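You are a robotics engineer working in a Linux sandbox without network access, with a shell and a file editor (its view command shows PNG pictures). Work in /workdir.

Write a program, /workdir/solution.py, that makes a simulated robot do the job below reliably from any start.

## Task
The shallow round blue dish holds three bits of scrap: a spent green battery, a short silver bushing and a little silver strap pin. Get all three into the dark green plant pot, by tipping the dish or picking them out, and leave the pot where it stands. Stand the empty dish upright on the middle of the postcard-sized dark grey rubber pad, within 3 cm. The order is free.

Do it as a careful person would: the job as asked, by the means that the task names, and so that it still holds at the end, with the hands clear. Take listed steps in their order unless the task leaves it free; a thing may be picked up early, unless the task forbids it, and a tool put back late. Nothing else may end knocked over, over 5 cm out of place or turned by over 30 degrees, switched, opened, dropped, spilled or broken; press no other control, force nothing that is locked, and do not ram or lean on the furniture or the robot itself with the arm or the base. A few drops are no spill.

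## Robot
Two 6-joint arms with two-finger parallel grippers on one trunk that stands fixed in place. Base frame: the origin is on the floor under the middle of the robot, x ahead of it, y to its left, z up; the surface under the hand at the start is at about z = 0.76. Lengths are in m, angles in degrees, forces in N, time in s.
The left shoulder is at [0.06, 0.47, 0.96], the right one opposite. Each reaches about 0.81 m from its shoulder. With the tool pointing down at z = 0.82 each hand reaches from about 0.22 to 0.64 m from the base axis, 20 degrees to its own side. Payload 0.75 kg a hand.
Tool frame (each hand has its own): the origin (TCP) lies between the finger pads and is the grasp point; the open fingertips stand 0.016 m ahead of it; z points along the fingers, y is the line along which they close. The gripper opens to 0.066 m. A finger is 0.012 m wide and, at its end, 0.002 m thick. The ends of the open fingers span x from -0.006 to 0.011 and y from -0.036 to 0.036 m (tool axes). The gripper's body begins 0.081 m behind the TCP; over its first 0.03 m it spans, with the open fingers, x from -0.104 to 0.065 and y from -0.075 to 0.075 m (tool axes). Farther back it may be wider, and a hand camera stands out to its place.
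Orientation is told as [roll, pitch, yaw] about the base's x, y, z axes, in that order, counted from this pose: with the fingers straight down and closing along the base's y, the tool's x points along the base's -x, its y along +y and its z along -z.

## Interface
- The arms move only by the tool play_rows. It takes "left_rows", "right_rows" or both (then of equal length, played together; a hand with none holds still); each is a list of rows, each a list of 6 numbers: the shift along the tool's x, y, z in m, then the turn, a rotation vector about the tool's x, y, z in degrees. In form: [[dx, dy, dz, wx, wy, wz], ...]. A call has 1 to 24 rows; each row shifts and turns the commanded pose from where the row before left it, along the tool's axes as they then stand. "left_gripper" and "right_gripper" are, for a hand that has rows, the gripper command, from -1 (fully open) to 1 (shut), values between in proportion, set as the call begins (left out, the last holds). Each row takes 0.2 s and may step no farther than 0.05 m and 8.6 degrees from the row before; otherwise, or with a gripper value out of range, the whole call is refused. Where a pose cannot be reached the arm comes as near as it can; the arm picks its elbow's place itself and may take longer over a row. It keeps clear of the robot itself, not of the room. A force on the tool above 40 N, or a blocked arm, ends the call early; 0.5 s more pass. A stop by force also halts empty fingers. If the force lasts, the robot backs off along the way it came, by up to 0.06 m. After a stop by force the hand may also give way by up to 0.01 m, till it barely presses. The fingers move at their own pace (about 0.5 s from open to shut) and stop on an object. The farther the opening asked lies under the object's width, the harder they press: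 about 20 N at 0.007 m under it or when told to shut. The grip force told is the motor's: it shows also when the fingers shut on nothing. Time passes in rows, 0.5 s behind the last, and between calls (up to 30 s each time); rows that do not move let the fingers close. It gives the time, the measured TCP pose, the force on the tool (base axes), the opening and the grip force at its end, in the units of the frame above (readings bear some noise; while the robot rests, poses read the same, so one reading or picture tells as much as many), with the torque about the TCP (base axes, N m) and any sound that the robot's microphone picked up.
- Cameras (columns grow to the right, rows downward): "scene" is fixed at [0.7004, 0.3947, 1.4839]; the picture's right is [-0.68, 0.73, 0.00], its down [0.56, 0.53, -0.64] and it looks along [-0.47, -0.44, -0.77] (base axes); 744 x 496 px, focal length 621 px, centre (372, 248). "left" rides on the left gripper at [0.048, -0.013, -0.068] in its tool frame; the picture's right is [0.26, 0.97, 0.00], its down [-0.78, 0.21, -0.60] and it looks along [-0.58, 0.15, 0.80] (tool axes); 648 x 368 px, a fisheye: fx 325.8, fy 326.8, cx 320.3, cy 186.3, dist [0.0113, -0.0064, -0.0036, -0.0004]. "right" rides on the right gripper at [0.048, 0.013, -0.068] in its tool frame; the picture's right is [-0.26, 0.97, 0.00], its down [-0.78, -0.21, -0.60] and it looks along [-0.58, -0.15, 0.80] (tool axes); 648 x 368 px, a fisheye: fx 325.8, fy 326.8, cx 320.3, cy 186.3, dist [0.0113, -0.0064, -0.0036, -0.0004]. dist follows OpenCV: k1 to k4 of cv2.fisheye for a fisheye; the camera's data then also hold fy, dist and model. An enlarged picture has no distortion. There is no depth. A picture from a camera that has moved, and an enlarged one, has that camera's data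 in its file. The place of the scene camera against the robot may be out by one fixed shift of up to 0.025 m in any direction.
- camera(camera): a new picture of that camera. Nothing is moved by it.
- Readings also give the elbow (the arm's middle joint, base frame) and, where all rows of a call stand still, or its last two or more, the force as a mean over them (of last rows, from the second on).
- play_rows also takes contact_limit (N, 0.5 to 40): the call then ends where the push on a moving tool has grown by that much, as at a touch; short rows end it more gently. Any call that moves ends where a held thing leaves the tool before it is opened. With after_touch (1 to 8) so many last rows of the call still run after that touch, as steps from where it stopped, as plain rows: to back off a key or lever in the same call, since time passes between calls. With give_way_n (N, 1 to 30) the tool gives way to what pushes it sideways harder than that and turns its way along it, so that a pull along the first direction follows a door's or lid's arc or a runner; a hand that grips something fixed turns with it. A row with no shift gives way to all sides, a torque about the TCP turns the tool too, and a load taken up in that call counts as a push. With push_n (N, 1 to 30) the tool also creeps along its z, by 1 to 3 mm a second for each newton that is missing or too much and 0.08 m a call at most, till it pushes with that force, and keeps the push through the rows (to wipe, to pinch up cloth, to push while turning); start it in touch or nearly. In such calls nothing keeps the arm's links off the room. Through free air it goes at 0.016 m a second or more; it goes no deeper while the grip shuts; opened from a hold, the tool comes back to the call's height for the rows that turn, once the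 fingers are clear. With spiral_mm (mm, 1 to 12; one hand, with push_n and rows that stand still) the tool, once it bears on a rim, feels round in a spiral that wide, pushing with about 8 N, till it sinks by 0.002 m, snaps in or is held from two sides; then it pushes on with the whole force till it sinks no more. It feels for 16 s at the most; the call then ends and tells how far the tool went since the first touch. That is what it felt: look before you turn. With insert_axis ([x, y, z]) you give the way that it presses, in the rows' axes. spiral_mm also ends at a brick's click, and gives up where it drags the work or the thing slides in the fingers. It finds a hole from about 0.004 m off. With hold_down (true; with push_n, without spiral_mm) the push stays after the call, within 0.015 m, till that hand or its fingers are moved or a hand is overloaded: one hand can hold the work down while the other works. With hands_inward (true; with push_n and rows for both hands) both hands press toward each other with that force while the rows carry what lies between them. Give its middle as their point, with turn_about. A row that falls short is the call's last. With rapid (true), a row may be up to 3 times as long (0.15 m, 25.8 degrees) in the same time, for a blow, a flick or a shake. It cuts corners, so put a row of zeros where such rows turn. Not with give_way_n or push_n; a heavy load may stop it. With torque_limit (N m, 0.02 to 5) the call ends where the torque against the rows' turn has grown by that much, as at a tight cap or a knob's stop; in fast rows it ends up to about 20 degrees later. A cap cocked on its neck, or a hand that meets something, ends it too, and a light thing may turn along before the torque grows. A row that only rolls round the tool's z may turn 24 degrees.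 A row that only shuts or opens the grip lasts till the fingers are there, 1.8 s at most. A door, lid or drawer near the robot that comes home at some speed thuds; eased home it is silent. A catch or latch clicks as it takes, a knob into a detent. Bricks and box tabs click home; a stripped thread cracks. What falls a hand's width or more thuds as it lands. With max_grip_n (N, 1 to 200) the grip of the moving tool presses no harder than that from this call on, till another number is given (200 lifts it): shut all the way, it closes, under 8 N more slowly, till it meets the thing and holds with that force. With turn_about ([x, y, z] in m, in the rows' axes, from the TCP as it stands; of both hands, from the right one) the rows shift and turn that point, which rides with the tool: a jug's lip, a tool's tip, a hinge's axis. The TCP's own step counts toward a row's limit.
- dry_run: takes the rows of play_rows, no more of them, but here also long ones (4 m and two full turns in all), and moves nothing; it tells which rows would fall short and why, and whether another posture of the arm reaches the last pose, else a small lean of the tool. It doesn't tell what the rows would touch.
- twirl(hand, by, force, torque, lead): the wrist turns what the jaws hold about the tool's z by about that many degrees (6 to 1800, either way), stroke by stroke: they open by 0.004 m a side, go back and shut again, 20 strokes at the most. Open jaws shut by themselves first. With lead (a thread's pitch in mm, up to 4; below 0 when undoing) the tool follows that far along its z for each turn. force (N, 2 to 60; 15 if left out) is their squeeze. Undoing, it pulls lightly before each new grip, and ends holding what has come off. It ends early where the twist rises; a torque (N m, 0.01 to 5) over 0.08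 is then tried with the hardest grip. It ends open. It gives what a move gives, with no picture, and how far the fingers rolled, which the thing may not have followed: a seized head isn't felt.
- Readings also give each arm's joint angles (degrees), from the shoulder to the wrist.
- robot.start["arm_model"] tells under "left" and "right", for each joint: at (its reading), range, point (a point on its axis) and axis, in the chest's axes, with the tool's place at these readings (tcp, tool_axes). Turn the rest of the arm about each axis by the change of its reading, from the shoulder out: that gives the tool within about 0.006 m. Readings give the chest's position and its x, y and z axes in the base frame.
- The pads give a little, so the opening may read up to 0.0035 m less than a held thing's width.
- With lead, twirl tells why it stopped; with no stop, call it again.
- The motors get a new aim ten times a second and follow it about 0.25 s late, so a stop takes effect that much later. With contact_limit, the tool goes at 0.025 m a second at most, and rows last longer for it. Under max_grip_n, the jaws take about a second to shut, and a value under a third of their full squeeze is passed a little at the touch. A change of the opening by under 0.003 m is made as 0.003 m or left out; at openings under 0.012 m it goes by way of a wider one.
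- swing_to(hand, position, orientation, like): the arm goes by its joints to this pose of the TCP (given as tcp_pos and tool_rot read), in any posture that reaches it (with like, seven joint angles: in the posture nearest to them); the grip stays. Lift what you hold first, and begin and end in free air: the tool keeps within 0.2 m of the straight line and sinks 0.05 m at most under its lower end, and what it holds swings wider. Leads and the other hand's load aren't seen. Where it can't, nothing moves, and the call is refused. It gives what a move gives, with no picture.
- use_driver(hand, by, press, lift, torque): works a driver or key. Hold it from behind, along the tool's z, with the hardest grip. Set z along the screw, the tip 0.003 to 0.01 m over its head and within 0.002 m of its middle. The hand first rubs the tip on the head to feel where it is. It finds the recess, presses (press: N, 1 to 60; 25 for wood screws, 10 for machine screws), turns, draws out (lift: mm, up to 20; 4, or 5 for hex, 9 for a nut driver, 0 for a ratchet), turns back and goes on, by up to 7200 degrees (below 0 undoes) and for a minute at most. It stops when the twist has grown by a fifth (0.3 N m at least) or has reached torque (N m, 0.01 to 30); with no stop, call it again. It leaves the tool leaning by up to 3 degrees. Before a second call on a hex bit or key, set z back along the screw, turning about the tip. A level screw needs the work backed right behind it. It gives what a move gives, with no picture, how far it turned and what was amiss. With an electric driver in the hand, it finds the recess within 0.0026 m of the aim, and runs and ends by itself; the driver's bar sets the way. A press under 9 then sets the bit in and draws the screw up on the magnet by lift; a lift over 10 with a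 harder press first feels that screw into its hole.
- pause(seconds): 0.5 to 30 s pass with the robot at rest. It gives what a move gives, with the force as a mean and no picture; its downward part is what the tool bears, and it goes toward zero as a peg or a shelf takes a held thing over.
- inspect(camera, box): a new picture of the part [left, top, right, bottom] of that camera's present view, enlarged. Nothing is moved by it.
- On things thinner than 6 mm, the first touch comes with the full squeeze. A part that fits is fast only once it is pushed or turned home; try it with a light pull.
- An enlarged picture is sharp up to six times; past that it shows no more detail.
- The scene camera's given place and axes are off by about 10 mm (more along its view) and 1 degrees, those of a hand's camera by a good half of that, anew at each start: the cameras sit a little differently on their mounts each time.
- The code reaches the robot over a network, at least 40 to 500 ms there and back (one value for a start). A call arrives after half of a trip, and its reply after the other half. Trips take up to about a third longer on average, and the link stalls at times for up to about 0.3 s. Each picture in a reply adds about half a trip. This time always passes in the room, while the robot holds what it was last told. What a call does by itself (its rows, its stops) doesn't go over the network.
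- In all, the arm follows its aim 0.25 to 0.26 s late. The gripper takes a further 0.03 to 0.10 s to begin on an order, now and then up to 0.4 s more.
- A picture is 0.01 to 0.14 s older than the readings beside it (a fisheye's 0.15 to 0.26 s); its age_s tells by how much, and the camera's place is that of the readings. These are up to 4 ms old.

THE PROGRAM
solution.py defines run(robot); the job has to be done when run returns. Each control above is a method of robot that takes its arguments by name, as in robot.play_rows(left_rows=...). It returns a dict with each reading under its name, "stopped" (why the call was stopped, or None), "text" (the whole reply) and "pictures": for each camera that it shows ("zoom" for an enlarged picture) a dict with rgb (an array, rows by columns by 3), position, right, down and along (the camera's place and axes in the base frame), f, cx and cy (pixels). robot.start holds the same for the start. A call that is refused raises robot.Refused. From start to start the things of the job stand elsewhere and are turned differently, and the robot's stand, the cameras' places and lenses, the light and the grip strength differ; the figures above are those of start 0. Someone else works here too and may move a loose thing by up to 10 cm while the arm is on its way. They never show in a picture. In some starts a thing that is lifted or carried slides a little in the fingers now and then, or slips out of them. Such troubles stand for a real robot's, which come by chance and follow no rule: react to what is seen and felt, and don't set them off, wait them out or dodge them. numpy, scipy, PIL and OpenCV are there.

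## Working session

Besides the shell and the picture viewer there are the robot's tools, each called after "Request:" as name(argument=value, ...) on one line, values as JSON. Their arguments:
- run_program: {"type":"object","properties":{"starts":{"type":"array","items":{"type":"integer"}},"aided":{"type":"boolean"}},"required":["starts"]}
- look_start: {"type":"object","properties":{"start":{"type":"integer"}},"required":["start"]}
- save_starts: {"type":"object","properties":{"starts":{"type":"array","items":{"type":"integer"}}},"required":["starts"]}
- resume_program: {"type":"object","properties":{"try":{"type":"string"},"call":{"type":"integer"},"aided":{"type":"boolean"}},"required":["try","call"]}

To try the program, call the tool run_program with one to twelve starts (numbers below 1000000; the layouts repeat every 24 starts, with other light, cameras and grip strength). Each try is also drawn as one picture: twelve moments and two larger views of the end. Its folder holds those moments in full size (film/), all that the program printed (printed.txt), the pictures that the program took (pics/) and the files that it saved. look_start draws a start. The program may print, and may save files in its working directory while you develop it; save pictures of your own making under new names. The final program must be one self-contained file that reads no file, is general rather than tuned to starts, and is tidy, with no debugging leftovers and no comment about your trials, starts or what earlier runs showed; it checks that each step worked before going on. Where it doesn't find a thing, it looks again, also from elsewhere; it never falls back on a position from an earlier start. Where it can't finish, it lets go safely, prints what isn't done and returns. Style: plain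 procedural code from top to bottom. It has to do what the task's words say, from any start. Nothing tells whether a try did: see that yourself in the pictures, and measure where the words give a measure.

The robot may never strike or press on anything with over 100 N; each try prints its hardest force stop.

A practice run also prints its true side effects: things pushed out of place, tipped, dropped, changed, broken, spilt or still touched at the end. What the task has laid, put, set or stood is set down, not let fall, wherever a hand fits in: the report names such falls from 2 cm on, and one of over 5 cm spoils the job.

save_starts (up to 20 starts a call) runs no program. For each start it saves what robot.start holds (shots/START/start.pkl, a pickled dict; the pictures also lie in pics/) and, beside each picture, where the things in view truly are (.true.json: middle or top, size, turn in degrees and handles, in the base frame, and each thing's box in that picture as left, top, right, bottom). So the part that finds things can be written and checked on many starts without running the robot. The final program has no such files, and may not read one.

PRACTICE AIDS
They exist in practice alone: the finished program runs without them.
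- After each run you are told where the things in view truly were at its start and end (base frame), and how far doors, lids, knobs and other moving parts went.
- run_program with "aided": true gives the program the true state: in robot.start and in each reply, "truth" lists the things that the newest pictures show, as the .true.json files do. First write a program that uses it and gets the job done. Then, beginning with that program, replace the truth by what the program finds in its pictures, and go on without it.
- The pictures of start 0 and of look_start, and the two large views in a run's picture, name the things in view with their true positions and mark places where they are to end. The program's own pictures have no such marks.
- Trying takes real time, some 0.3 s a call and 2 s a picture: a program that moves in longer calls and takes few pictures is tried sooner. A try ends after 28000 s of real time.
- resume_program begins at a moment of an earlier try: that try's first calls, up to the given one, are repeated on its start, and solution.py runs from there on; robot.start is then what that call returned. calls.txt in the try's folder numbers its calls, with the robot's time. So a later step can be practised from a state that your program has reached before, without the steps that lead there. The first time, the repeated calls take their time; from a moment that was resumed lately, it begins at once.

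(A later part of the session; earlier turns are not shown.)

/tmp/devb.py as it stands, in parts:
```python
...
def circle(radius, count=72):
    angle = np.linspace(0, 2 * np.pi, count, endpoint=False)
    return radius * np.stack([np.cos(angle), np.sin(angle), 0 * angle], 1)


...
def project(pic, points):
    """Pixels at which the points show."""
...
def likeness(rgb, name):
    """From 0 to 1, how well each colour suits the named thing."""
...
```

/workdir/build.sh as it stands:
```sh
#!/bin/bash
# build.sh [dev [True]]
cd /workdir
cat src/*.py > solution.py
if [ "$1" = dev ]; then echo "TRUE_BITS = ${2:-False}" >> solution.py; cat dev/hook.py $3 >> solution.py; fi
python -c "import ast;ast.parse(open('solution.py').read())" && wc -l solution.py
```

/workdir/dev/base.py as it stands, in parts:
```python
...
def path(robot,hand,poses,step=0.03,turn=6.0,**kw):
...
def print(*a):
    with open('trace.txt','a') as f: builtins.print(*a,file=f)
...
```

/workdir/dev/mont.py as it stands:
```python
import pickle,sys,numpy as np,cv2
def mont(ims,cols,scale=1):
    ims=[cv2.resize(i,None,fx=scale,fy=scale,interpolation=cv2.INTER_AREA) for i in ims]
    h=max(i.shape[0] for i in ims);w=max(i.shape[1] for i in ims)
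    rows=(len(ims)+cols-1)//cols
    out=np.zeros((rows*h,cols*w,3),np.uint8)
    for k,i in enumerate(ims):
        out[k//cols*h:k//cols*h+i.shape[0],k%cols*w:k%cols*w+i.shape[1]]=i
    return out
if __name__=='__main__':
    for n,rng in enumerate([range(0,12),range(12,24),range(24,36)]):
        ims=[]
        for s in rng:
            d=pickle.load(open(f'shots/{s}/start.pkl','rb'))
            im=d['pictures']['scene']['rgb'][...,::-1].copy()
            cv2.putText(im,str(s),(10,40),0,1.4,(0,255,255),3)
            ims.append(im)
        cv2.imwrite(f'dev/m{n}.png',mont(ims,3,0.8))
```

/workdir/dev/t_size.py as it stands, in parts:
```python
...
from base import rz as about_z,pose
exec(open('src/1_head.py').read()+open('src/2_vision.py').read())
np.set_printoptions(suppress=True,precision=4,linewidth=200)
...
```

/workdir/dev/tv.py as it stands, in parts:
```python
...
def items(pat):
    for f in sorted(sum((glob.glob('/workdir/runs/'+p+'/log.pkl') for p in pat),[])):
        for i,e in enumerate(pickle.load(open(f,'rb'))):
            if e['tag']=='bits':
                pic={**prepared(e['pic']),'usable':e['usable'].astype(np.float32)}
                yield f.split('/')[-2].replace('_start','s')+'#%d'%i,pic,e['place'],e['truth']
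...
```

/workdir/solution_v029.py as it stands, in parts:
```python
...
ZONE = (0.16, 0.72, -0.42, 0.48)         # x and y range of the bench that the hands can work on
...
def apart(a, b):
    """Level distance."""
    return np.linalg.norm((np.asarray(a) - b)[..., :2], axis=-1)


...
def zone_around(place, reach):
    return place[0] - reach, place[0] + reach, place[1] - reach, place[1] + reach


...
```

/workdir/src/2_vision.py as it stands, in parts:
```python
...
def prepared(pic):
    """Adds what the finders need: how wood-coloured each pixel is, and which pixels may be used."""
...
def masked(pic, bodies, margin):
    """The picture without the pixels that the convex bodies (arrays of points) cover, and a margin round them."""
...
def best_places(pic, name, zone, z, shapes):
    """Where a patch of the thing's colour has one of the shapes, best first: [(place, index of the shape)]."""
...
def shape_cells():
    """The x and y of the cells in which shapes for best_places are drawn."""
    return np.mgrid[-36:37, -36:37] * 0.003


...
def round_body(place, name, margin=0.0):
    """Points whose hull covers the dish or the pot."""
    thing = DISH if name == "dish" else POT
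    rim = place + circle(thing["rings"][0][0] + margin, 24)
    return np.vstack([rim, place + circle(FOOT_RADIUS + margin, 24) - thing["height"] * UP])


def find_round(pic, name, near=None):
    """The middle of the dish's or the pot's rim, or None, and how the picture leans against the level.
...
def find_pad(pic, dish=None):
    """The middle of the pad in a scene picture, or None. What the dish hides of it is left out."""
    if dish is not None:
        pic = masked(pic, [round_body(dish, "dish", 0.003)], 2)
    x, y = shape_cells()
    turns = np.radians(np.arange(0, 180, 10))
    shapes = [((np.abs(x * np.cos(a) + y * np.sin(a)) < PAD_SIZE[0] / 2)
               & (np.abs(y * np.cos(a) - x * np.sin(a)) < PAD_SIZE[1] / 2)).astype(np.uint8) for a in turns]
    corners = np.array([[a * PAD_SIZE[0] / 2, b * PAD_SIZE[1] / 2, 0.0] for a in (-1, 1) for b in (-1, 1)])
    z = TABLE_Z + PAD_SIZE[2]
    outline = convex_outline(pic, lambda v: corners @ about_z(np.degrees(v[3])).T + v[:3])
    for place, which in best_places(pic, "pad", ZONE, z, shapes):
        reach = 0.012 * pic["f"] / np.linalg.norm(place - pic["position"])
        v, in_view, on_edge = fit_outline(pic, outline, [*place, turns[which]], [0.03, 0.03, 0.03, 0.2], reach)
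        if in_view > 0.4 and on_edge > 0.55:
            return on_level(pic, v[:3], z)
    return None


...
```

View /workdir/dev/c.png

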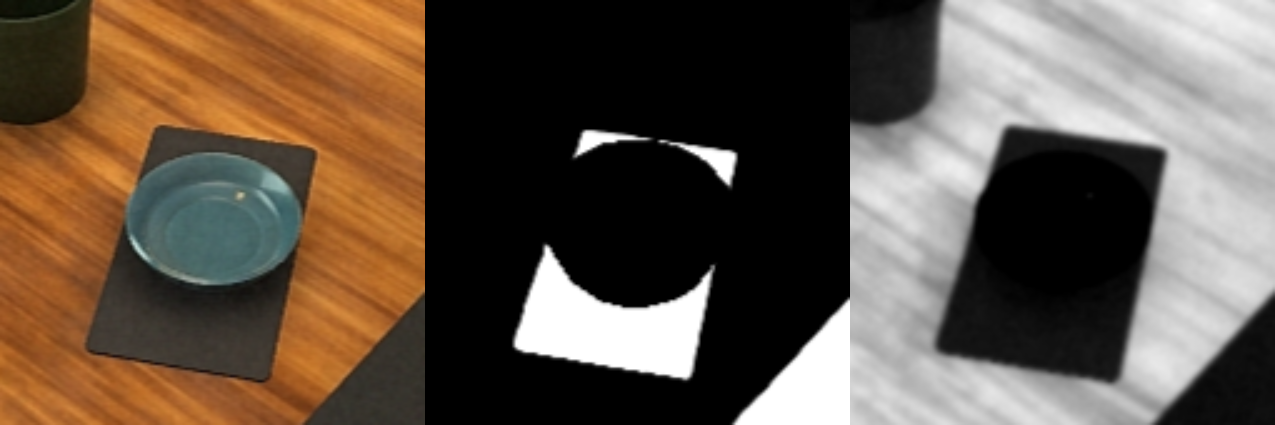

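```bash
cd /workdir && python - <<'E'
p='src/2_vision.py';s=open(p).read()
old1='''    if dish is not None:
        pic = masked(pic, [round_body(dish, "dish", 0.003)], 2)
    x, y = shape_cells()
'''
new1='''    zones = [ZONE]
    if dish is not None:
        pic = masked(pic, [round_body(dish, "dish", 0.003)], 2)
        zones.append(zone_around(dish, 0.1))
    x, y = shape_cells()
'''
old2='''    for place, which in best_places(pic, "pad", ZONE, z, shapes):
'''
new2='''    for place, which in (guess for zone in zones for guess in best_places(pic, "pad", zone, z, shapes)):
'''
assert old1 in s and old2 in s
s=s.replace(old1,new1).replace(old2,new2).replace('"""The middle of the pad in a scene picture, or None. What the dish hides of it is left out."""','"""The middle of the pad, or None. What the dish hides of it is left out."""')
open(p,'w').write(s)
E
cat > dev/t_pad.py <<'E'
import sys,glob,json,os
import cv2;cv2.setNumThreads(1)
OLD={};exec(open('/workdir/solution_v029.py').read(),OLD)
exec(''.join(open(f).read() for f in sorted(glob.glob('/workdir/src/*.py'))))
from multiprocessing import Pool
def load(f):
    p={k:(np.array(v) if k in('position','right','down','along') else v) for k,v in json.load(open(f)).items()}
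    p['rgb']=cv2.imread(f[:-5]+'.png')[...,::-1];return prepared(p)
def one(d):
    fs=sorted(glob.glob(d+'/pics/*scene.json'),key=lambda f:int(os.path.basename(f).split('_')[0]))
    out=[];ref=None
    for f in [fs[1],fs[0],fs[4],fs[-1]]:
        p=load(f);dish=find_round(p,'dish')[0];a=OLD['find_pad'](p,dish);b=find_pad(p,dish) if a is None else a
        if ref is None: ref=b
        out.append((d[-12:],os.path.basename(f),a is not None,None if b is None or ref is None else round(float(apart(b,ref))*1e3,1)))
    return out
if __name__=='__main__':
    ds=[d for r in ('018','019','020','021','025','027','028','029') for d in sorted(glob.glob('/workdir/runs/%s_start*'%r))]
    with Pool(2) as P: R=sum(P.map(one,ds),[])
    print(len(R),'pictures');[print(r) for r in R if not r[2] or r[3] is None or r[3]>3]
E
time python dev/t_pad.py
```

```text
288 pictures
('/018_start44', '064_scene.json', False, None)
('/018_start49', '081_scene.json', False, None)
('/018_start51', '168_scene.json', True, 5.6)
('/019_start44', '063_scene.json', False, None)
('/021_start52', '048_scene.json', False, None)
('/021_start53', '048_scene.json', False, None)
('/021_start59', '052_scene.json', False, None)
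('025_start120', '051_scene.json', False, None)
('027_start124', '016_scene.json', False, None)
('027_start129', '038_scene.json', False, None)
('029_start133', '017_scene.json', False, None)
('029_start139', '154_scene.json', False, 0.1)
('029_start141', '016_scene.json', False, None)
('029_start143', '038_scene.json', False, None)
real	3m6.633s
user	6m0.607s
sys	0m2.158s
```

```bash
cd /workdir && ./build.sh && diff solution.py solution_v029.py; grep -cE "truth|pickle|open\(|_tr\(" solution.py; awk 'length>120' solution.py | wc -l; cp solution.py solution_v031.py
```

```text
1169 solution.py
325,326c325
<     """The middle of the pad, or None. What the dish hides of it is left out."""
<     zones = [ZONE]
---
>     """The middle of the pad in a scene picture, or None. What the dish hides of it is left out."""
329d327
<         zones.append(zone_around(dish, 0.1))
337c335
<     for place, which in (guess for zone in zones for guess in best_places(pic, "pad", zone, z, shapes)):
---
>     for place, which in best_places(pic, "pad", ZONE, z, shapes):
0
0
```

Request:
run_program(starts=[145,146,147,148,149,150,151,152,153,154,155,156])

```text
start 145: the program ran to its end; ended at 257 s after 137 calls; force stops 0; side effects: none; picture: runs/031_start145/film.png
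truly, at the start (base frame, m): aa battery middle [0.512, 0.18, 0.774], turned -90.0 degrees; plant pot middle [0.498, -0.026, 0.803], turned -157.0 degrees; tuner bushing middle [0.484, 0.164, 0.775], turned -90.0 degrees; strap pin middle [0.484, 0.196, 0.772], turned -90.0 degrees; pick dish middle [0.5, 0.18, 0.772], turned -90.0 degrees; parts pad middle [0.299, 0.034, 0.761], turned 120.0 degrees; sanding block middle [0.62, -0.03, 0.773], turned -20.0 degrees
truly, at the end (base frame, m): aa battery middle [0.501, -0.025, 0.771], turned -72.0 degrees; plant pot middle [0.498, -0.027, 0.803], turned -157.0 degrees; pick dish middle [0.298, 0.032, 0.774], turned -163.0 degrees; parts pad middle [0.299, 0.034, 0.761], turned 120.0 degrees; guitar pick middle [0.581, 0.608, 0.761], turned 60.0 degrees

start 146: the program ran to its end; ended at 217 s after 120 calls; force stops 0; side effects: none; picture: runs/031_start146/film.png
truly, at the start (base frame, m): aa battery middle [0.462, 0.08, 0.774], turned -90.0 degrees; plant pot middle [0.446, -0.064, 0.803], turned -106.0 degrees; tuner bushing middle [0.434, 0.064, 0.775], turned -90.0 degrees; strap pin middle [0.434, 0.096, 0.772], turned -90.0 degrees; pick dish middle [0.45, 0.08, 0.772], turned -90.0 degrees; parts pad middle [0.29, 0.067, 0.761], turned -138.0 degrees; sanding block middle [0.57, -0.13, 0.773], turned -20.0 degrees; cross screwdriver middle [0.55, -0.36, 0.775], turned -82.0 degrees; buffing cloth middle [0.603, 0.278, 0.763], its own corners [[0.496, 0.375, 0.763], [0.504, 0.178, 0.763], [0.703, 0.185, 0.763], [0.695, 0.382, 0.763]], 100% lying open; flat screwdriver middle [0.605, -0.36, 0.775], turned -86.0 degrees; rosewood blank middle [0.67, 0.0, 0.763], turned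 -87.0 degrees
truly, at the end (base frame, m): plant pot middle [0.446, -0.063, 0.803], turned -106.0 degrees; pick dish middle [0.289, 0.067, 0.774], turned -136.0 degrees; parts pad middle [0.29, 0.067, 0.761], turned -138.0 degrees; cross screwdriver middle [0.55, -0.36, 0.775], turned -82.0 degrees; flat screwdriver middle [0.605, -0.36, 0.775], turned -86.0 degrees; buffing cloth middle [0.603, 0.278, 0.763], its own corners [[0.496, 0.375, 0.763], [0.504, 0.178, 0.763], [0.703, 0.185, 0.763], [0.695, 0.382, 0.763]], 100% lying open

start 147: the program ran to its end; ended at 256 s after 121 calls; force stops 0; side effects: none; picture: runs/031_start147/film.png
truly, at the start (base frame, m): aa battery middle [0.512, 0.18, 0.774], turned -90.0 degrees; plant pot middle [0.405, -0.093, 0.803], turned 51.0 degrees; tuner bushing middle [0.484, 0.164, 0.775], turned -90.0 degrees; strap pin middle [0.484, 0.196, 0.772], turned -90.0 degrees; pick dish middle [0.5, 0.18, 0.772], turned -90.0 degrees; parts pad middle [0.316, 0.192, 0.761], turned 178.0 degrees; sanding block middle [0.62, -0.03, 0.773], turned -20.0 degrees; cross screwdriver middle [0.6, -0.26, 0.775], turned -82.0 degrees; flat screwdriver middle [0.655, -0.26, 0.775], turned -86.0 degrees
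truly, at the end (base frame, m): aa battery middle [0.406, -0.096, 0.771], turned -85.0 degrees; plant pot middle [0.405, -0.096, 0.803], turned 51.0 degrees; tuner bushing middle [0.391, -0.084, 0.769], turned -144.0 degrees; strap pin middle [0.385, -0.107, 0.769], turned -100.0 degrees; pick dish middle [0.321, 0.198, 0.774], turned -136.0 degrees; parts pad middle [0.316, 0.192, 0.761], turned 178.0 degrees

start 148: the program ran to its end; ended at 217 s after 121 calls; force stops 0; side effects: none; picture: runs/031_start148/film.png
truly, at the start (base frame, m): aa battery middle [0.462, 0.03, 0.774], turned -90.0 degrees; plant pot middle [0.365, -0.119, 0.803], turned -134.0 degrees; tuner bushing middle [0.434, 0.014, 0.775], turned -90.0 degrees; strap pin middle [0.434, 0.046, 0.772], turned -90.0 degrees; pick dish middle [0.45, 0.03, 0.772], turned -90.0 degrees; parts pad middle [0.304, 0.033, 0.761], turned 176.0 degrees; buffing cloth middle [0.603, 0.228, 0.763], its own corners [[0.496, 0.325, 0.763], [0.504, 0.128, 0.763], [0.703, 0.135, 0.763], [0.695, 0.332, 0.763]], 100% lying open; sanding block middle [0.57, -0.18, 0.773], turned -20.0 degrees; guitar pick middle [0.531, 0.458, 0.761], turned 60.0 degrees; rosewood blank middle [0.67, -0.05, 0.763], turned -87.0 degrees; cross screwdriver middle [0.55, -0.41, 0.775], turned -82.0 degrees
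truly, at the end (base frame, m): aa battery middle [0.373, -0.117, 0.771], turned -84.0 degrees; plant pot middle [0.365, -0.119, 0.803], turned -134.0 degrees; pick dish middle [0.304, 0.04, 0.774], turned -137.0 degrees; parts pad middle [0.304, 0.033, 0.761], turned 176.0 degrees; cross screwdriver middle [0.55, -0.41, 0.775], turned -82.0 degrees; flat screwdriver middle [0.605, -0.41, 0.775], turned -86.0 degrees

start 149: the program ran to its end; ended at 240 s after 125 calls; force stops 0; side effects: none; picture: runs/031_start149/film.png
truly, at the start (base frame, m): aa battery middle [0.462, 0.13, 0.774], turned -90.0 degrees; plant pot middle [0.42, -0.138, 0.803], turned 167.0 degrees; tuner bushing middle [0.434, 0.114, 0.775], turned -90.0 degrees; strap pin middle [0.434, 0.146, 0.772], turned -90.0 degrees; pick dish middle [0.45, 0.13, 0.772], turned -90.0 degrees; parts pad middle [0.281, 0.002, 0.761], turned 22.0 degrees; sanding block middle [0.57, -0.08, 0.773], turned -20.0 degrees
truly, at the end (base frame, m): aa battery middle [0.418, -0.143, 0.771], turned -79.0 degrees; plant pot middle [0.42, -0.138, 0.803], turned 167.0 degrees; strap pin middle [0.436, -0.122, 0.77], turned -86.0 degrees; pick dish middle [0.283, 0.0, 0.774], turned -111.0 degrees; parts pad middle [0.281, 0.002, 0.761], turned 22.0 degrees; cross screwdriver middle [0.55, -0.31, 0.775], turned -82.0 degrees; buffing cloth middle [0.603, 0.328, 0.763], its own corners [[0.496, 0.424, 0.763], [0.504, 0.228, 0.763], [0.703, 0.235, 0.763], [0.695, 0.432, 0.763]], 100% lying open; flat screwdriver middle [0.605, -0.31, 0.775], turned -86.0 degrees

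start 150: the program ran to its end; ended at 289 s after 143 calls; force stops 0; side effects: none; picture: runs/031_start150/film.png
truly, at the start (base frame, m): aa battery middle [0.512, 0.18, 0.774], turned -90.0 degrees; plant pot middle [0.446, -0.101, 0.803], turned 122.0 degrees; tuner bushing middle [0.484, 0.164, 0.775], turned -90.0 degrees; strap pin middle [0.484, 0.196, 0.772], turned -90.0 degrees; pick dish middle [0.5, 0.18, 0.772], turned -90.0 degrees; parts pad middle [0.323, 0.17, 0.761], turned 58.0 degrees; sanding block middle [0.62, -0.03, 0.773], turned -20.0 degrees; cross screwdriver middle [0.6, -0.26, 0.775], turned -82.0 degrees; flat screwdriver middle [0.655, -0.26, 0.775], turned -86.0 degrees
truly, at the end (base frame, m): plant pot middle [0.447, -0.103, 0.803], turned 123.0 degrees; pick dish middle [0.327, 0.172, 0.774], turned -145.0 degrees; parts pad middle [0.323, 0.17, 0.761], turned 58.0 degrees

start 151: the program ran to its end; ended at 403 s after 194 calls; force stops 0; side effects: pick dish was dropped, not set down; picture: runs/031_start151/film.png
truly, at the start (base frame, m): aa battery middle [0.512, 0.18, 0.774], turned -90.0 degrees; plant pot middle [0.491, 0.014, 0.803], turned 156.0 degrees; tuner bushing middle [0.484, 0.164, 0.775], turned -90.0 degrees; strap pin middle [0.484, 0.196, 0.772], turned -90.0 degrees; pick dish middle [0.5, 0.18, 0.772], turned -90.0 degrees; parts pad middle [0.369, -0.033, 0.761], turned -76.0 degrees; sanding block middle [0.62, -0.03, 0.773], turned -20.0 degrees; cross screwdriver middle [0.6, -0.26, 0.775], turned -82.0 degrees; flat screwdriver middle [0.655, -0.26, 0.775], turned -86.0 degrees
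truly, at the end (base frame, m): aa battery middle [0.495, 0.01, 0.771], turned -75.0 degrees; plant pot middle [0.491, 0.013, 0.803], turned 156.0 degrees; strap pin middle [0.48, 0.013, 0.77], turned -91.0 degrees; parts pad middle [0.369, -0.033, 0.761], turned -76.0 degrees
Stopped: could not find the dish
Not done: the dish is not known to stand on the middle of the pad.

start 152: the program ran to its end; ended at 281 s after 124 calls; force stops 0; side effects: none; picture: runs/031_start152/film.png
truly, at the start (base frame, m): aa battery middle [0.462, 0.03, 0.774], turned -90.0 degrees; plant pot middle [0.44, -0.135, 0.803], turned -1.0 degrees; tuner bushing middle [0.434, 0.014, 0.775], turned -90.0 degrees; strap pin middle [0.434, 0.046, 0.772], turned -90.0 degrees; pick dish middle [0.45, 0.03, 0.772], turned -90.0 degrees; parts pad middle [0.305, -0.11, 0.761], turned 32.0 degrees; sanding block middle [0.57, -0.18, 0.773], turned -20.0 degrees; cross screwdriver middle [0.55, -0.41, 0.775], turned -82.0 degrees; rosewood blank middle [0.67, -0.05, 0.763], turned -87.0 degrees
truly, at the end (base frame, m): plant pot middle [0.441, -0.135, 0.803], turned -1.0 degrees; pick dish middle [0.306, -0.109, 0.774], turned -113.0 degrees; parts pad middle [0.305, -0.11, 0.761], turned 32.0 degrees; cross screwdriver middle [0.55, -0.41, 0.775], turned -82.0 degrees; flat screwdriver middle [0.605, -0.41, 0.775], turned -86.0 degrees

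start 153: the program ran to its end; ended at 272 s after 122 calls; force stops 0; side effects: none; picture: runs/031_start153/film.png
truly, at the start (base frame, m): aa battery middle [0.462, 0.13, 0.774], turned -90.0 degrees; plant pot middle [0.463, -0.124, 0.803], turned -2.0 degrees; tuner bushing middle [0.434, 0.114, 0.775], turned -90.0 degrees; strap pin middle [0.434, 0.146, 0.772], turned -90.0 degrees; pick dish middle [0.45, 0.13, 0.772], turned -90.0 degrees; parts pad middle [0.301, 0.055, 0.761], turned 113.0 degrees; sanding block middle [0.57, -0.08, 0.773], turned -20.0 degrees; cross screwdriver middle [0.55, -0.31, 0.775], turned -82.0 degrees; buffing cloth middle [0.603, 0.328, 0.763], its own corners [[0.496, 0.425, 0.763], [0.504, 0.228, 0.763], [0.703, 0.235, 0.763], [0.695, 0.432, 0.763]], 100% lying open; flat screwdriver middle [0.605, -0.31, 0.775], turned -86.0 degrees; rosewood blank middle [0.67, 0.05, 0.763], turned -87.0 degrees
truly, at the end (base frame, m): aa battery middle [0.455, -0.129, 0.771], turned -61.0 degrees; plant pot middle [0.463, -0.123, 0.803], turned -2.0 degrees; tuner bushing middle [0.467, -0.122, 0.769], turned 32.0 degrees; strap pin middle [0.472, -0.102, 0.77], turned -113.0 degrees; pick dish middle [0.299, 0.042, 0.774], turned -140.0 degrees; parts pad middle [0.301, 0.055, 0.761], turned 113.0 degrees; cross screwdriver middle [0.55, -0.31, 0.775], turned -82.0 degrees; buffing cloth middle [0.603, 0.328, 0.763], its own corners [[0.496, 0.425, 0.763], [0.504, 0.228, 0.763], [0.703, 0.235, 0.763], [0.695, 0.432, 0.763]], 100% lying open; flat screwdriver middle [0.605, -0.31, 0.775], turned -86.0 degrees
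truly, parts that move: polisher switch turns from -24 (shut) to 24 (open) degrees: -24 at the start, -24 to -24 on the way, -24 at the end

start 154: the program ran to its end; ended at 246 s after 124 calls; force stops 0; side effects: none; picture: runs/031_start154/film.png
truly, at the start (base frame, m): aa battery middle [0.462, 0.03, 0.774], turned -90.0 degrees; plant pot middle [0.458, -0.089, 0.803], turned -116.0 degrees; tuner bushing middle [0.434, 0.014, 0.775], turned -90.0 degrees; strap pin middle [0.434, 0.046, 0.772], turned -90.0 degrees; pick dish middle [0.45, 0.03, 0.772], turned -90.0 degrees; parts pad middle [0.312, -0.17, 0.761], turned 103.0 degrees; sanding block middle [0.57, -0.18, 0.773], turned -20.0 degrees
truly, at the end (base frame, m): plant pot middle [0.458, -0.091, 0.803], turned -117.0 degrees; pick dish middle [0.301, -0.173, 0.774], turned -51.0 degrees; parts pad middle [0.312, -0.17, 0.761], turned 103.0 degrees; cross screwdriver middle [0.55, -0.41, 0.775], turned -82.0 degrees; flat screwdriver middle [0.605, -0.41, 0.775], turned -86.0 degrees

start 155: the program ran to its end; ended at 239 s after 121 calls; force stops 0; side effects: none; picture: runs/031_start155/film.png
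truly, at the start (base frame, m): aa battery middle [0.462, 0.08, 0.774], turned -90.0 degrees; plant pot middle [0.388, -0.112, 0.803], turned -155.0 degrees; tuner bushing middle [0.434, 0.064, 0.775], turned -90.0 degrees; strap pin middle [0.434, 0.096, 0.772], turned -90.0 degrees; pick dish middle [0.45, 0.08, 0.772], turned -90.0 degrees; parts pad middle [0.332, 0.104, 0.761], turned 83.0 degrees; sanding block middle [0.57, -0.13, 0.773], turned -20.0 degrees; buffing cloth middle [0.603, 0.278, 0.763], its own corners [[0.496, 0.374, 0.763], [0.504, 0.178, 0.763], [0.703, 0.185, 0.763], [0.695, 0.382, 0.763]], 100% lying open; rosewood blank middle [0.67, 0.0, 0.763], turned -87.0 degrees; cross screwdriver middle [0.55, -0.36, 0.775], turned -82.0 degrees; guitar pick middle [0.531, 0.508, 0.761], turned 60.0 degrees
truly, at the end (base frame, m): plant pot middle [0.389, -0.113, 0.803], turned -155.0 degrees; pick dish middle [0.33, 0.108, 0.774], turned -128.0 degrees; parts pad middle [0.332, 0.104, 0.761], turned 83.0 degrees; cross screwdriver middle [0.55, -0.36, 0.775], turned -82.0 degrees; flat screwdriver middle [0.605, -0.36, 0.775], turned -86.0 degrees; buffing cloth middle [0.603, 0.278, 0.763], its own corners [[0.496, 0.374, 0.763], [0.504, 0.178, 0.763], [0.703, 0.185, 0.763], [0.695, 0.382, 0.763]], 100% lying open

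start 156: the program ran to its end; ended at 261 s after 125 calls; force stops 0; side effects: none; picture: runs/031_start156/film.png
truly, at the start (base frame, m): aa battery middle [0.512, 0.18, 0.774], turned -90.0 degrees; plant pot middle [0.508, -0.071, 0.803], turned -127.0 degrees; tuner bushing middle [0.484, 0.164, 0.775], turned -90.0 degrees; strap pin middle [0.484, 0.196, 0.772], turned -90.0 degrees; pick dish middle [0.5, 0.18, 0.772], turned -90.0 degrees; parts pad middle [0.344, 0.201, 0.761], turned -64.0 degrees; sanding block middle [0.62, -0.03, 0.773], turned -20.0 degrees; cross screwdriver middle [0.6, -0.26, 0.775], turned -82.0 degrees; flat screwdriver middle [0.655, -0.26, 0.775], turned -86.0 degrees
truly, at the end (base frame, m): aa battery middle [0.503, -0.076, 0.771], turned -71.0 degrees; plant pot middle [0.509, -0.073, 0.803], turned -127.0 degrees; tuner bushing middle [0.521, -0.091, 0.769], turned -173.0 degrees; pick dish middle [0.344, 0.208, 0.774], turned -130.0 degrees; parts pad middle [0.344, 0.201, 0.761], turned -64.0 degrees
truly, parts that move: polisher switch turns from -24 (shut) to 24 (open) degrees: -24 at the start, -24 to -24 on the way, -24 at the end
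```

View /workdir/runs/031_start151/film.png

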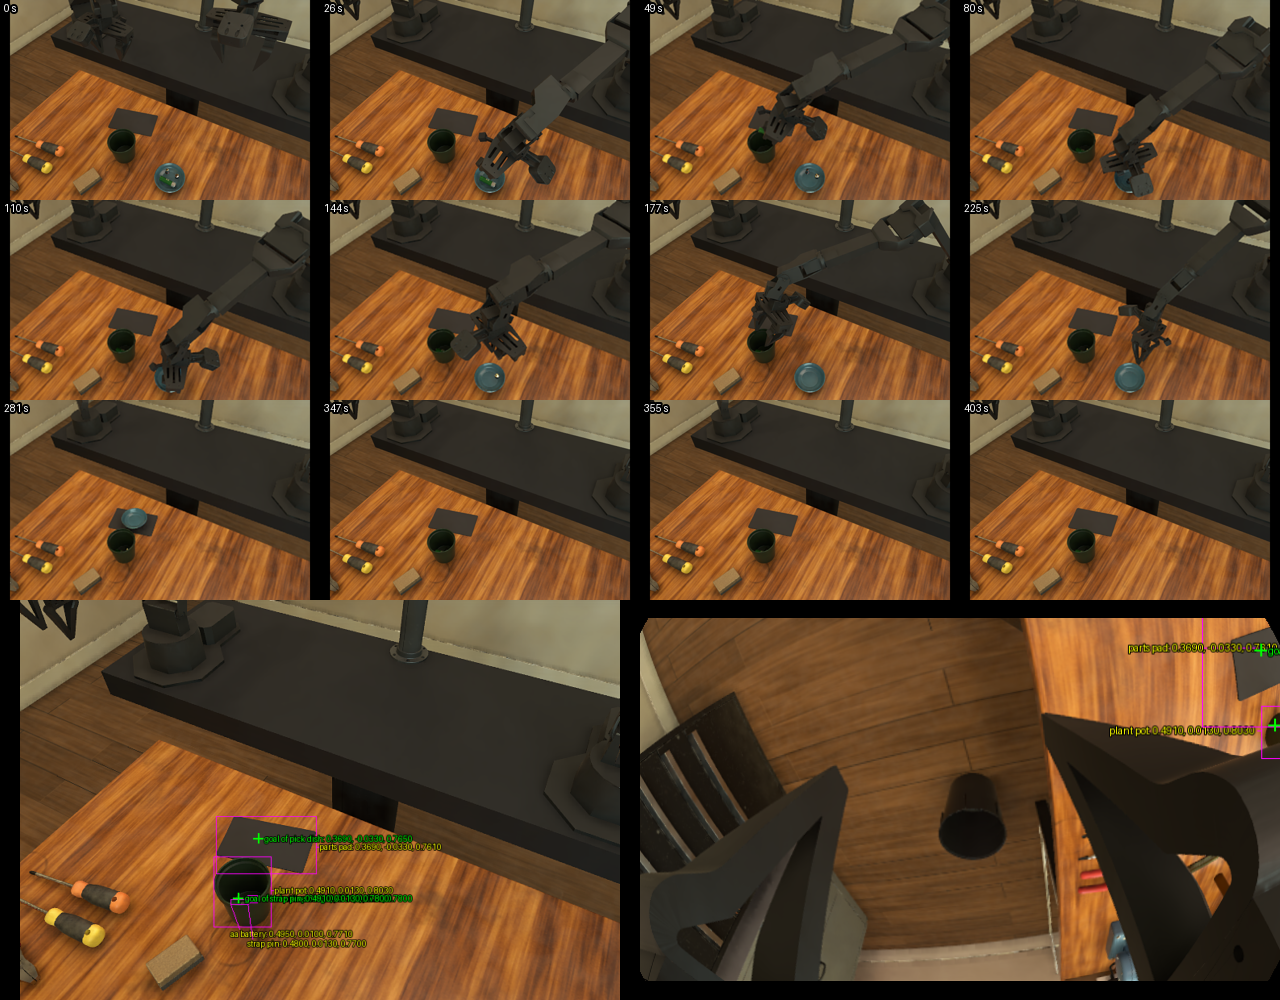

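```bash
cd /workdir && sed -n 92,135p runs/031_start151/calls.txt | tr '\n' ';'; echo; ls runs/031_start151 runs/031_start151/film; ls runs/031_start151/pics/*.png | xargs -n1 basename | tr '\n' ' '
```

```text
92 158.9 s play_rows;93 164.5 s play_rows;94 167.3 s play_rows;95 167.5 s camera;96 169.5 s play_rows;97 169.7 s camera;98 171.5 s play_rows;99 173.4 s play_rows;100 173.6 s camera;101 175.2 s play_rows;102 176.7 s play_rows;103 176.9 s camera;104 177.2 s camera;105 179.9 s play_rows;106 182.2 s play_rows;107 185.9 s play_rows;108 186.1 s camera;109 186.5 s camera;110 188.4 s play_rows;111 193.9 s play_rows;112 198.2 s play_rows;113 198.4 s camera;114 202.0 s play_rows;115 207.6 s play_rows;116 211.1 s play_rows;117 211.2 s camera;118 211.6 s camera;119 214.1 s play_rows;120 219.6 s play_rows;121 220.7 s play_rows;122 221.9 s play_rows;123 222.1 s camera;124 224.6 s play_rows;125 224.7 s camera;126 227.2 s play_rows;127 228.7 s play_rows;128 231.0 s play_rows;129 236.4 s play_rows;130 237.7 s play_rows;131 240.6 s play_rows;132 242.1 s play_rows;133 245.2 s play_rows;134 247.6 s play_rows;135 253.1 s play_rows;
runs/031_start151:
calls.txt
film
film.png
pics
printed.txt
solution.py

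runs/031_start151/film:
00_0s.png
01_26s.png
02_49s.png
03_80s.png
04_110s.png
05_144s.png
06_177s.png
07_225s.png
08_281s.png
09_347s.png
10_355s.png
11_403s.png
000_left.png 000_right.png 000_scene.png 006_scene.png 007_scene.png 012_left.png 013_scene.png 015_left.png 016_scene.png 021_left.png 023_left.png 025_left.png 032_left.png 034_left.png 038_left.png 042_left.png 043_scene.png 048_left.png 049_scene.png 054_left.png 056_left.png 063_scene.png 068_left.png 069_scene.png 074_left.png 076_left.png 083_left.png 085_left.png 088_left.png 092_left.png 093_scene.png 098_left.png 099_scene.png 105_left.png 107_left.png 115_left.png 117_left.png 121_left.png 124_left.png 125_scene.png 129_left.png 130_scene.png 135_scene.png 140_left.png 141_scene.png 146_left.png 149_left.png 163_scene.png 164_scene.png 167_scene.png 170_left.png 178_left.png 179_scene.png 186_left.png 188_left.png 190_left.png 202_scene.png 203_scene.png 206_scene.png 209_left.png 211_left.png 213_left.png 219_right.png 221_right.png 223_right.png 
```

```bash
cd /workdir && sed -n 133,172p runs/031_start151/calls.txt | tr '\n' ';'; cat > /tmp/t151.py <<'E'
import sys,glob,json,os
sys.path.insert(0,'/workdir/dev')
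from mont import mont
exec(''.join(open(f).read() for f in sorted(glob.glob('/workdir/src/*.py'))))
np.set_printoptions(suppress=True,precision=4)
def load(f):
    p={k:(np.array(v) if k in('position','right','down','along') else v) for k,v in json.load(open(f)).items()}
    p['rgb']=cv2.imread(f[:-5]+'.png')[...,::-1];return prepared(p)
_f=fit_outline
def fit_outline(*a):
    r=_f(*a);print('   fit',r[0],round(r[1],2),round(r[2],2));return r
D='/workdir/runs/031_start151/pics/'
for n in ('135_scene','163_scene'):
    p=load(D+n+'.json');d=find_round(p,'dish')[0];print(n,'dish',d);print('pot',find_round(p,'pot')[0]);print('pad',find_pad(p,d))
ims=[]
for n in ('163_scene','170_left','178_left','179_scene','186_left','188_left','190_left','202_scene','209_left'):
    im=cv2.imread(D+n+'.png');im=im[110:478,40:688].copy() if 'scene' in n else im
    cv2.putText(im,n,(5,22),0,0.7,(0,255,255),2);ims.append(im)
cv2.imwrite('/workdir/dev/c.png',mont(ims,3,0.8))
E
python /tmp/t151.py
```

```text
133 245.2 s play_rows;134 247.6 s play_rows;135 253.1 s play_rows;136 254.4 s play_rows;137 254.5 s camera;138 256.5 s camera;139 261.2 s play_rows;140 264.2 s play_rows;141 264.4 s camera;142 271.8 s play_rows;143 274.1 s play_rows;144 274.2 s camera;145 281.1 s play_rows;146 285.0 s play_rows;147 286.5 s play_rows;148 292.1 s play_rows;149 297.0 s play_rows;150 297.1 s camera;151 297.5 s camera;152 300.0 s play_rows;153 305.5 s play_rows;154 311.0 s play_rows;155 312.3 s play_rows;156 313.6 s play_rows;157 313.7 s camera;158 315.8 s play_rows;159 315.9 s camera;160 317.4 s play_rows;161 317.6 s camera;162 320.1 s play_rows;163 321.5 s play_rows;164 323.8 s play_rows;165 329.3 s play_rows;166 331.6 s play_rows;167 334.4 s play_rows;168 335.7 s play_rows;169 338.8 s play_rows;170 341.3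 s play_rows;171 346.8 s play_rows;172 346.9 s camera;   fit [0.4926 0.1983 0.8039 0.     0.    ] 1.0 1.0
135_scene dish [0.4771 0.1897 0.7835]
   fit [0.4842 0.0289 0.8596 0.     0.    ] 1.0 1.0
pot [0.4731 0.0227 0.845 ]
   fit [ 0.36   -0.0176  0.7737  1.832 ] 1.0 0.87
pad [ 0.351  -0.0225  0.762 ]
   fit [ 0.3634 -0.0081  0.8046 -0.      0.    ] 1.0 0.89
163_scene dish [ 0.3473 -0.017   0.7835]
   fit [0.4843 0.0291 0.8599 0.     0.    ] 1.0 0.9
pot [0.473  0.0228 0.845 ]
pad None
```

View /workdir/dev/c.png

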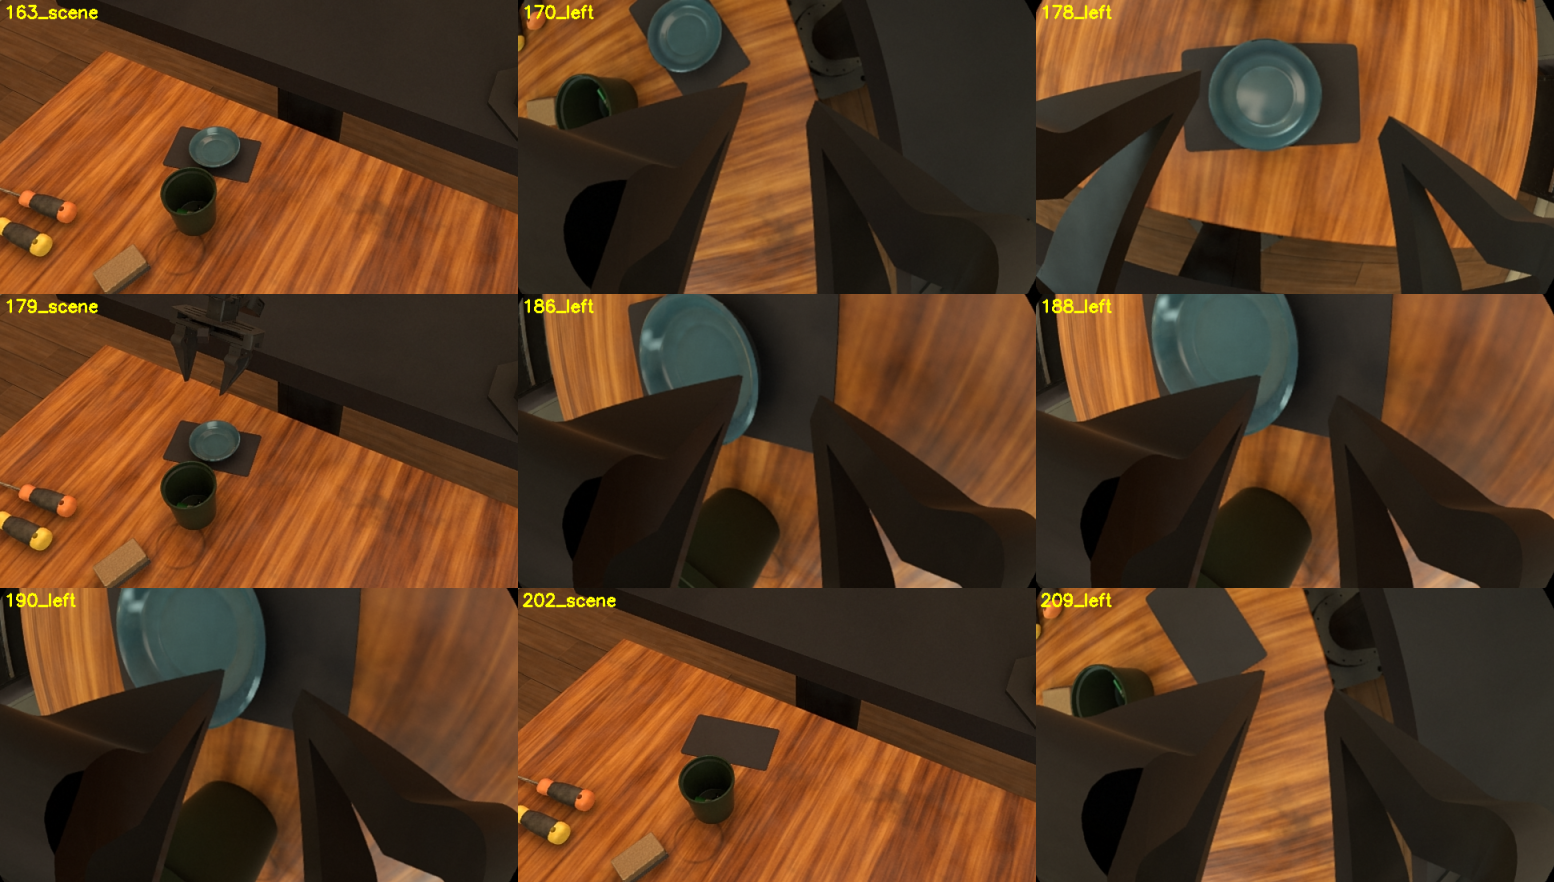

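```bash
cd /workdir && cat > /tmp/t151b.py <<'E'
exec(open('/tmp/t151.py').read().split("for n in ('135")[0])
_b=best_places
def best_places(*a):
    r=_b(*a);print('  best',a[1],[(x[0],int(x[1])) for x in r]);return r
p=load(D+'170_left.json');p['tip']=p['position']+0.1*p['along']
d=find_round(p,'dish')[0];print('dish',d);pad=find_pad(p,d);print('pad',pad)
im=p['rgb'][...,::-1].copy()
if pad is not None: cv2.circle(im,tuple(project(p,pad).round().astype(int)),8,(0,255,255),2)
L=np.dstack([likeness(p['smooth'],'pad')*255]*3).astype(np.uint8)
q=load(D+'163_scene.json');u=project(q,np.array([0.351,-0.0225-0.065,0.762])).round().astype(int);print('pad colour',q['smooth'][u[1],u[0]])
M=np.dstack([likeness(q['smooth'],'pad')*255]*3).astype(np.uint8)[110:478,40:688]
W=np.dstack([(q['warmth']*200).clip(0,255)]*3).astype(np.uint8)[110:478,40:688]
cv2.imwrite('/workdir/dev/c.png',mont([im,L,M,W],2,0.9))
E
python /tmp/t151b.py
```

```text
  best dish [(array([ 0.358 , -0.042 ,  0.7835]), 0)]
   fit [ 0.3587 -0.032   0.7939 -0.0281  0.0107] 0.84 0.86
dish [ 0.3587 -0.032   0.7939]
  best pad [(array([0.169, 0.009, 0.762]), 9), (array([0.679, 0.201, 0.762]), 4), (array([0.718, 0.234, 0.762]), 4)]
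   fit [0.1738 0.009  0.7602 1.5904] 0.7 0.6
pad [0.1739 0.0086 0.762 ]
pad colour [62.16   48.1912 36.7829]
```

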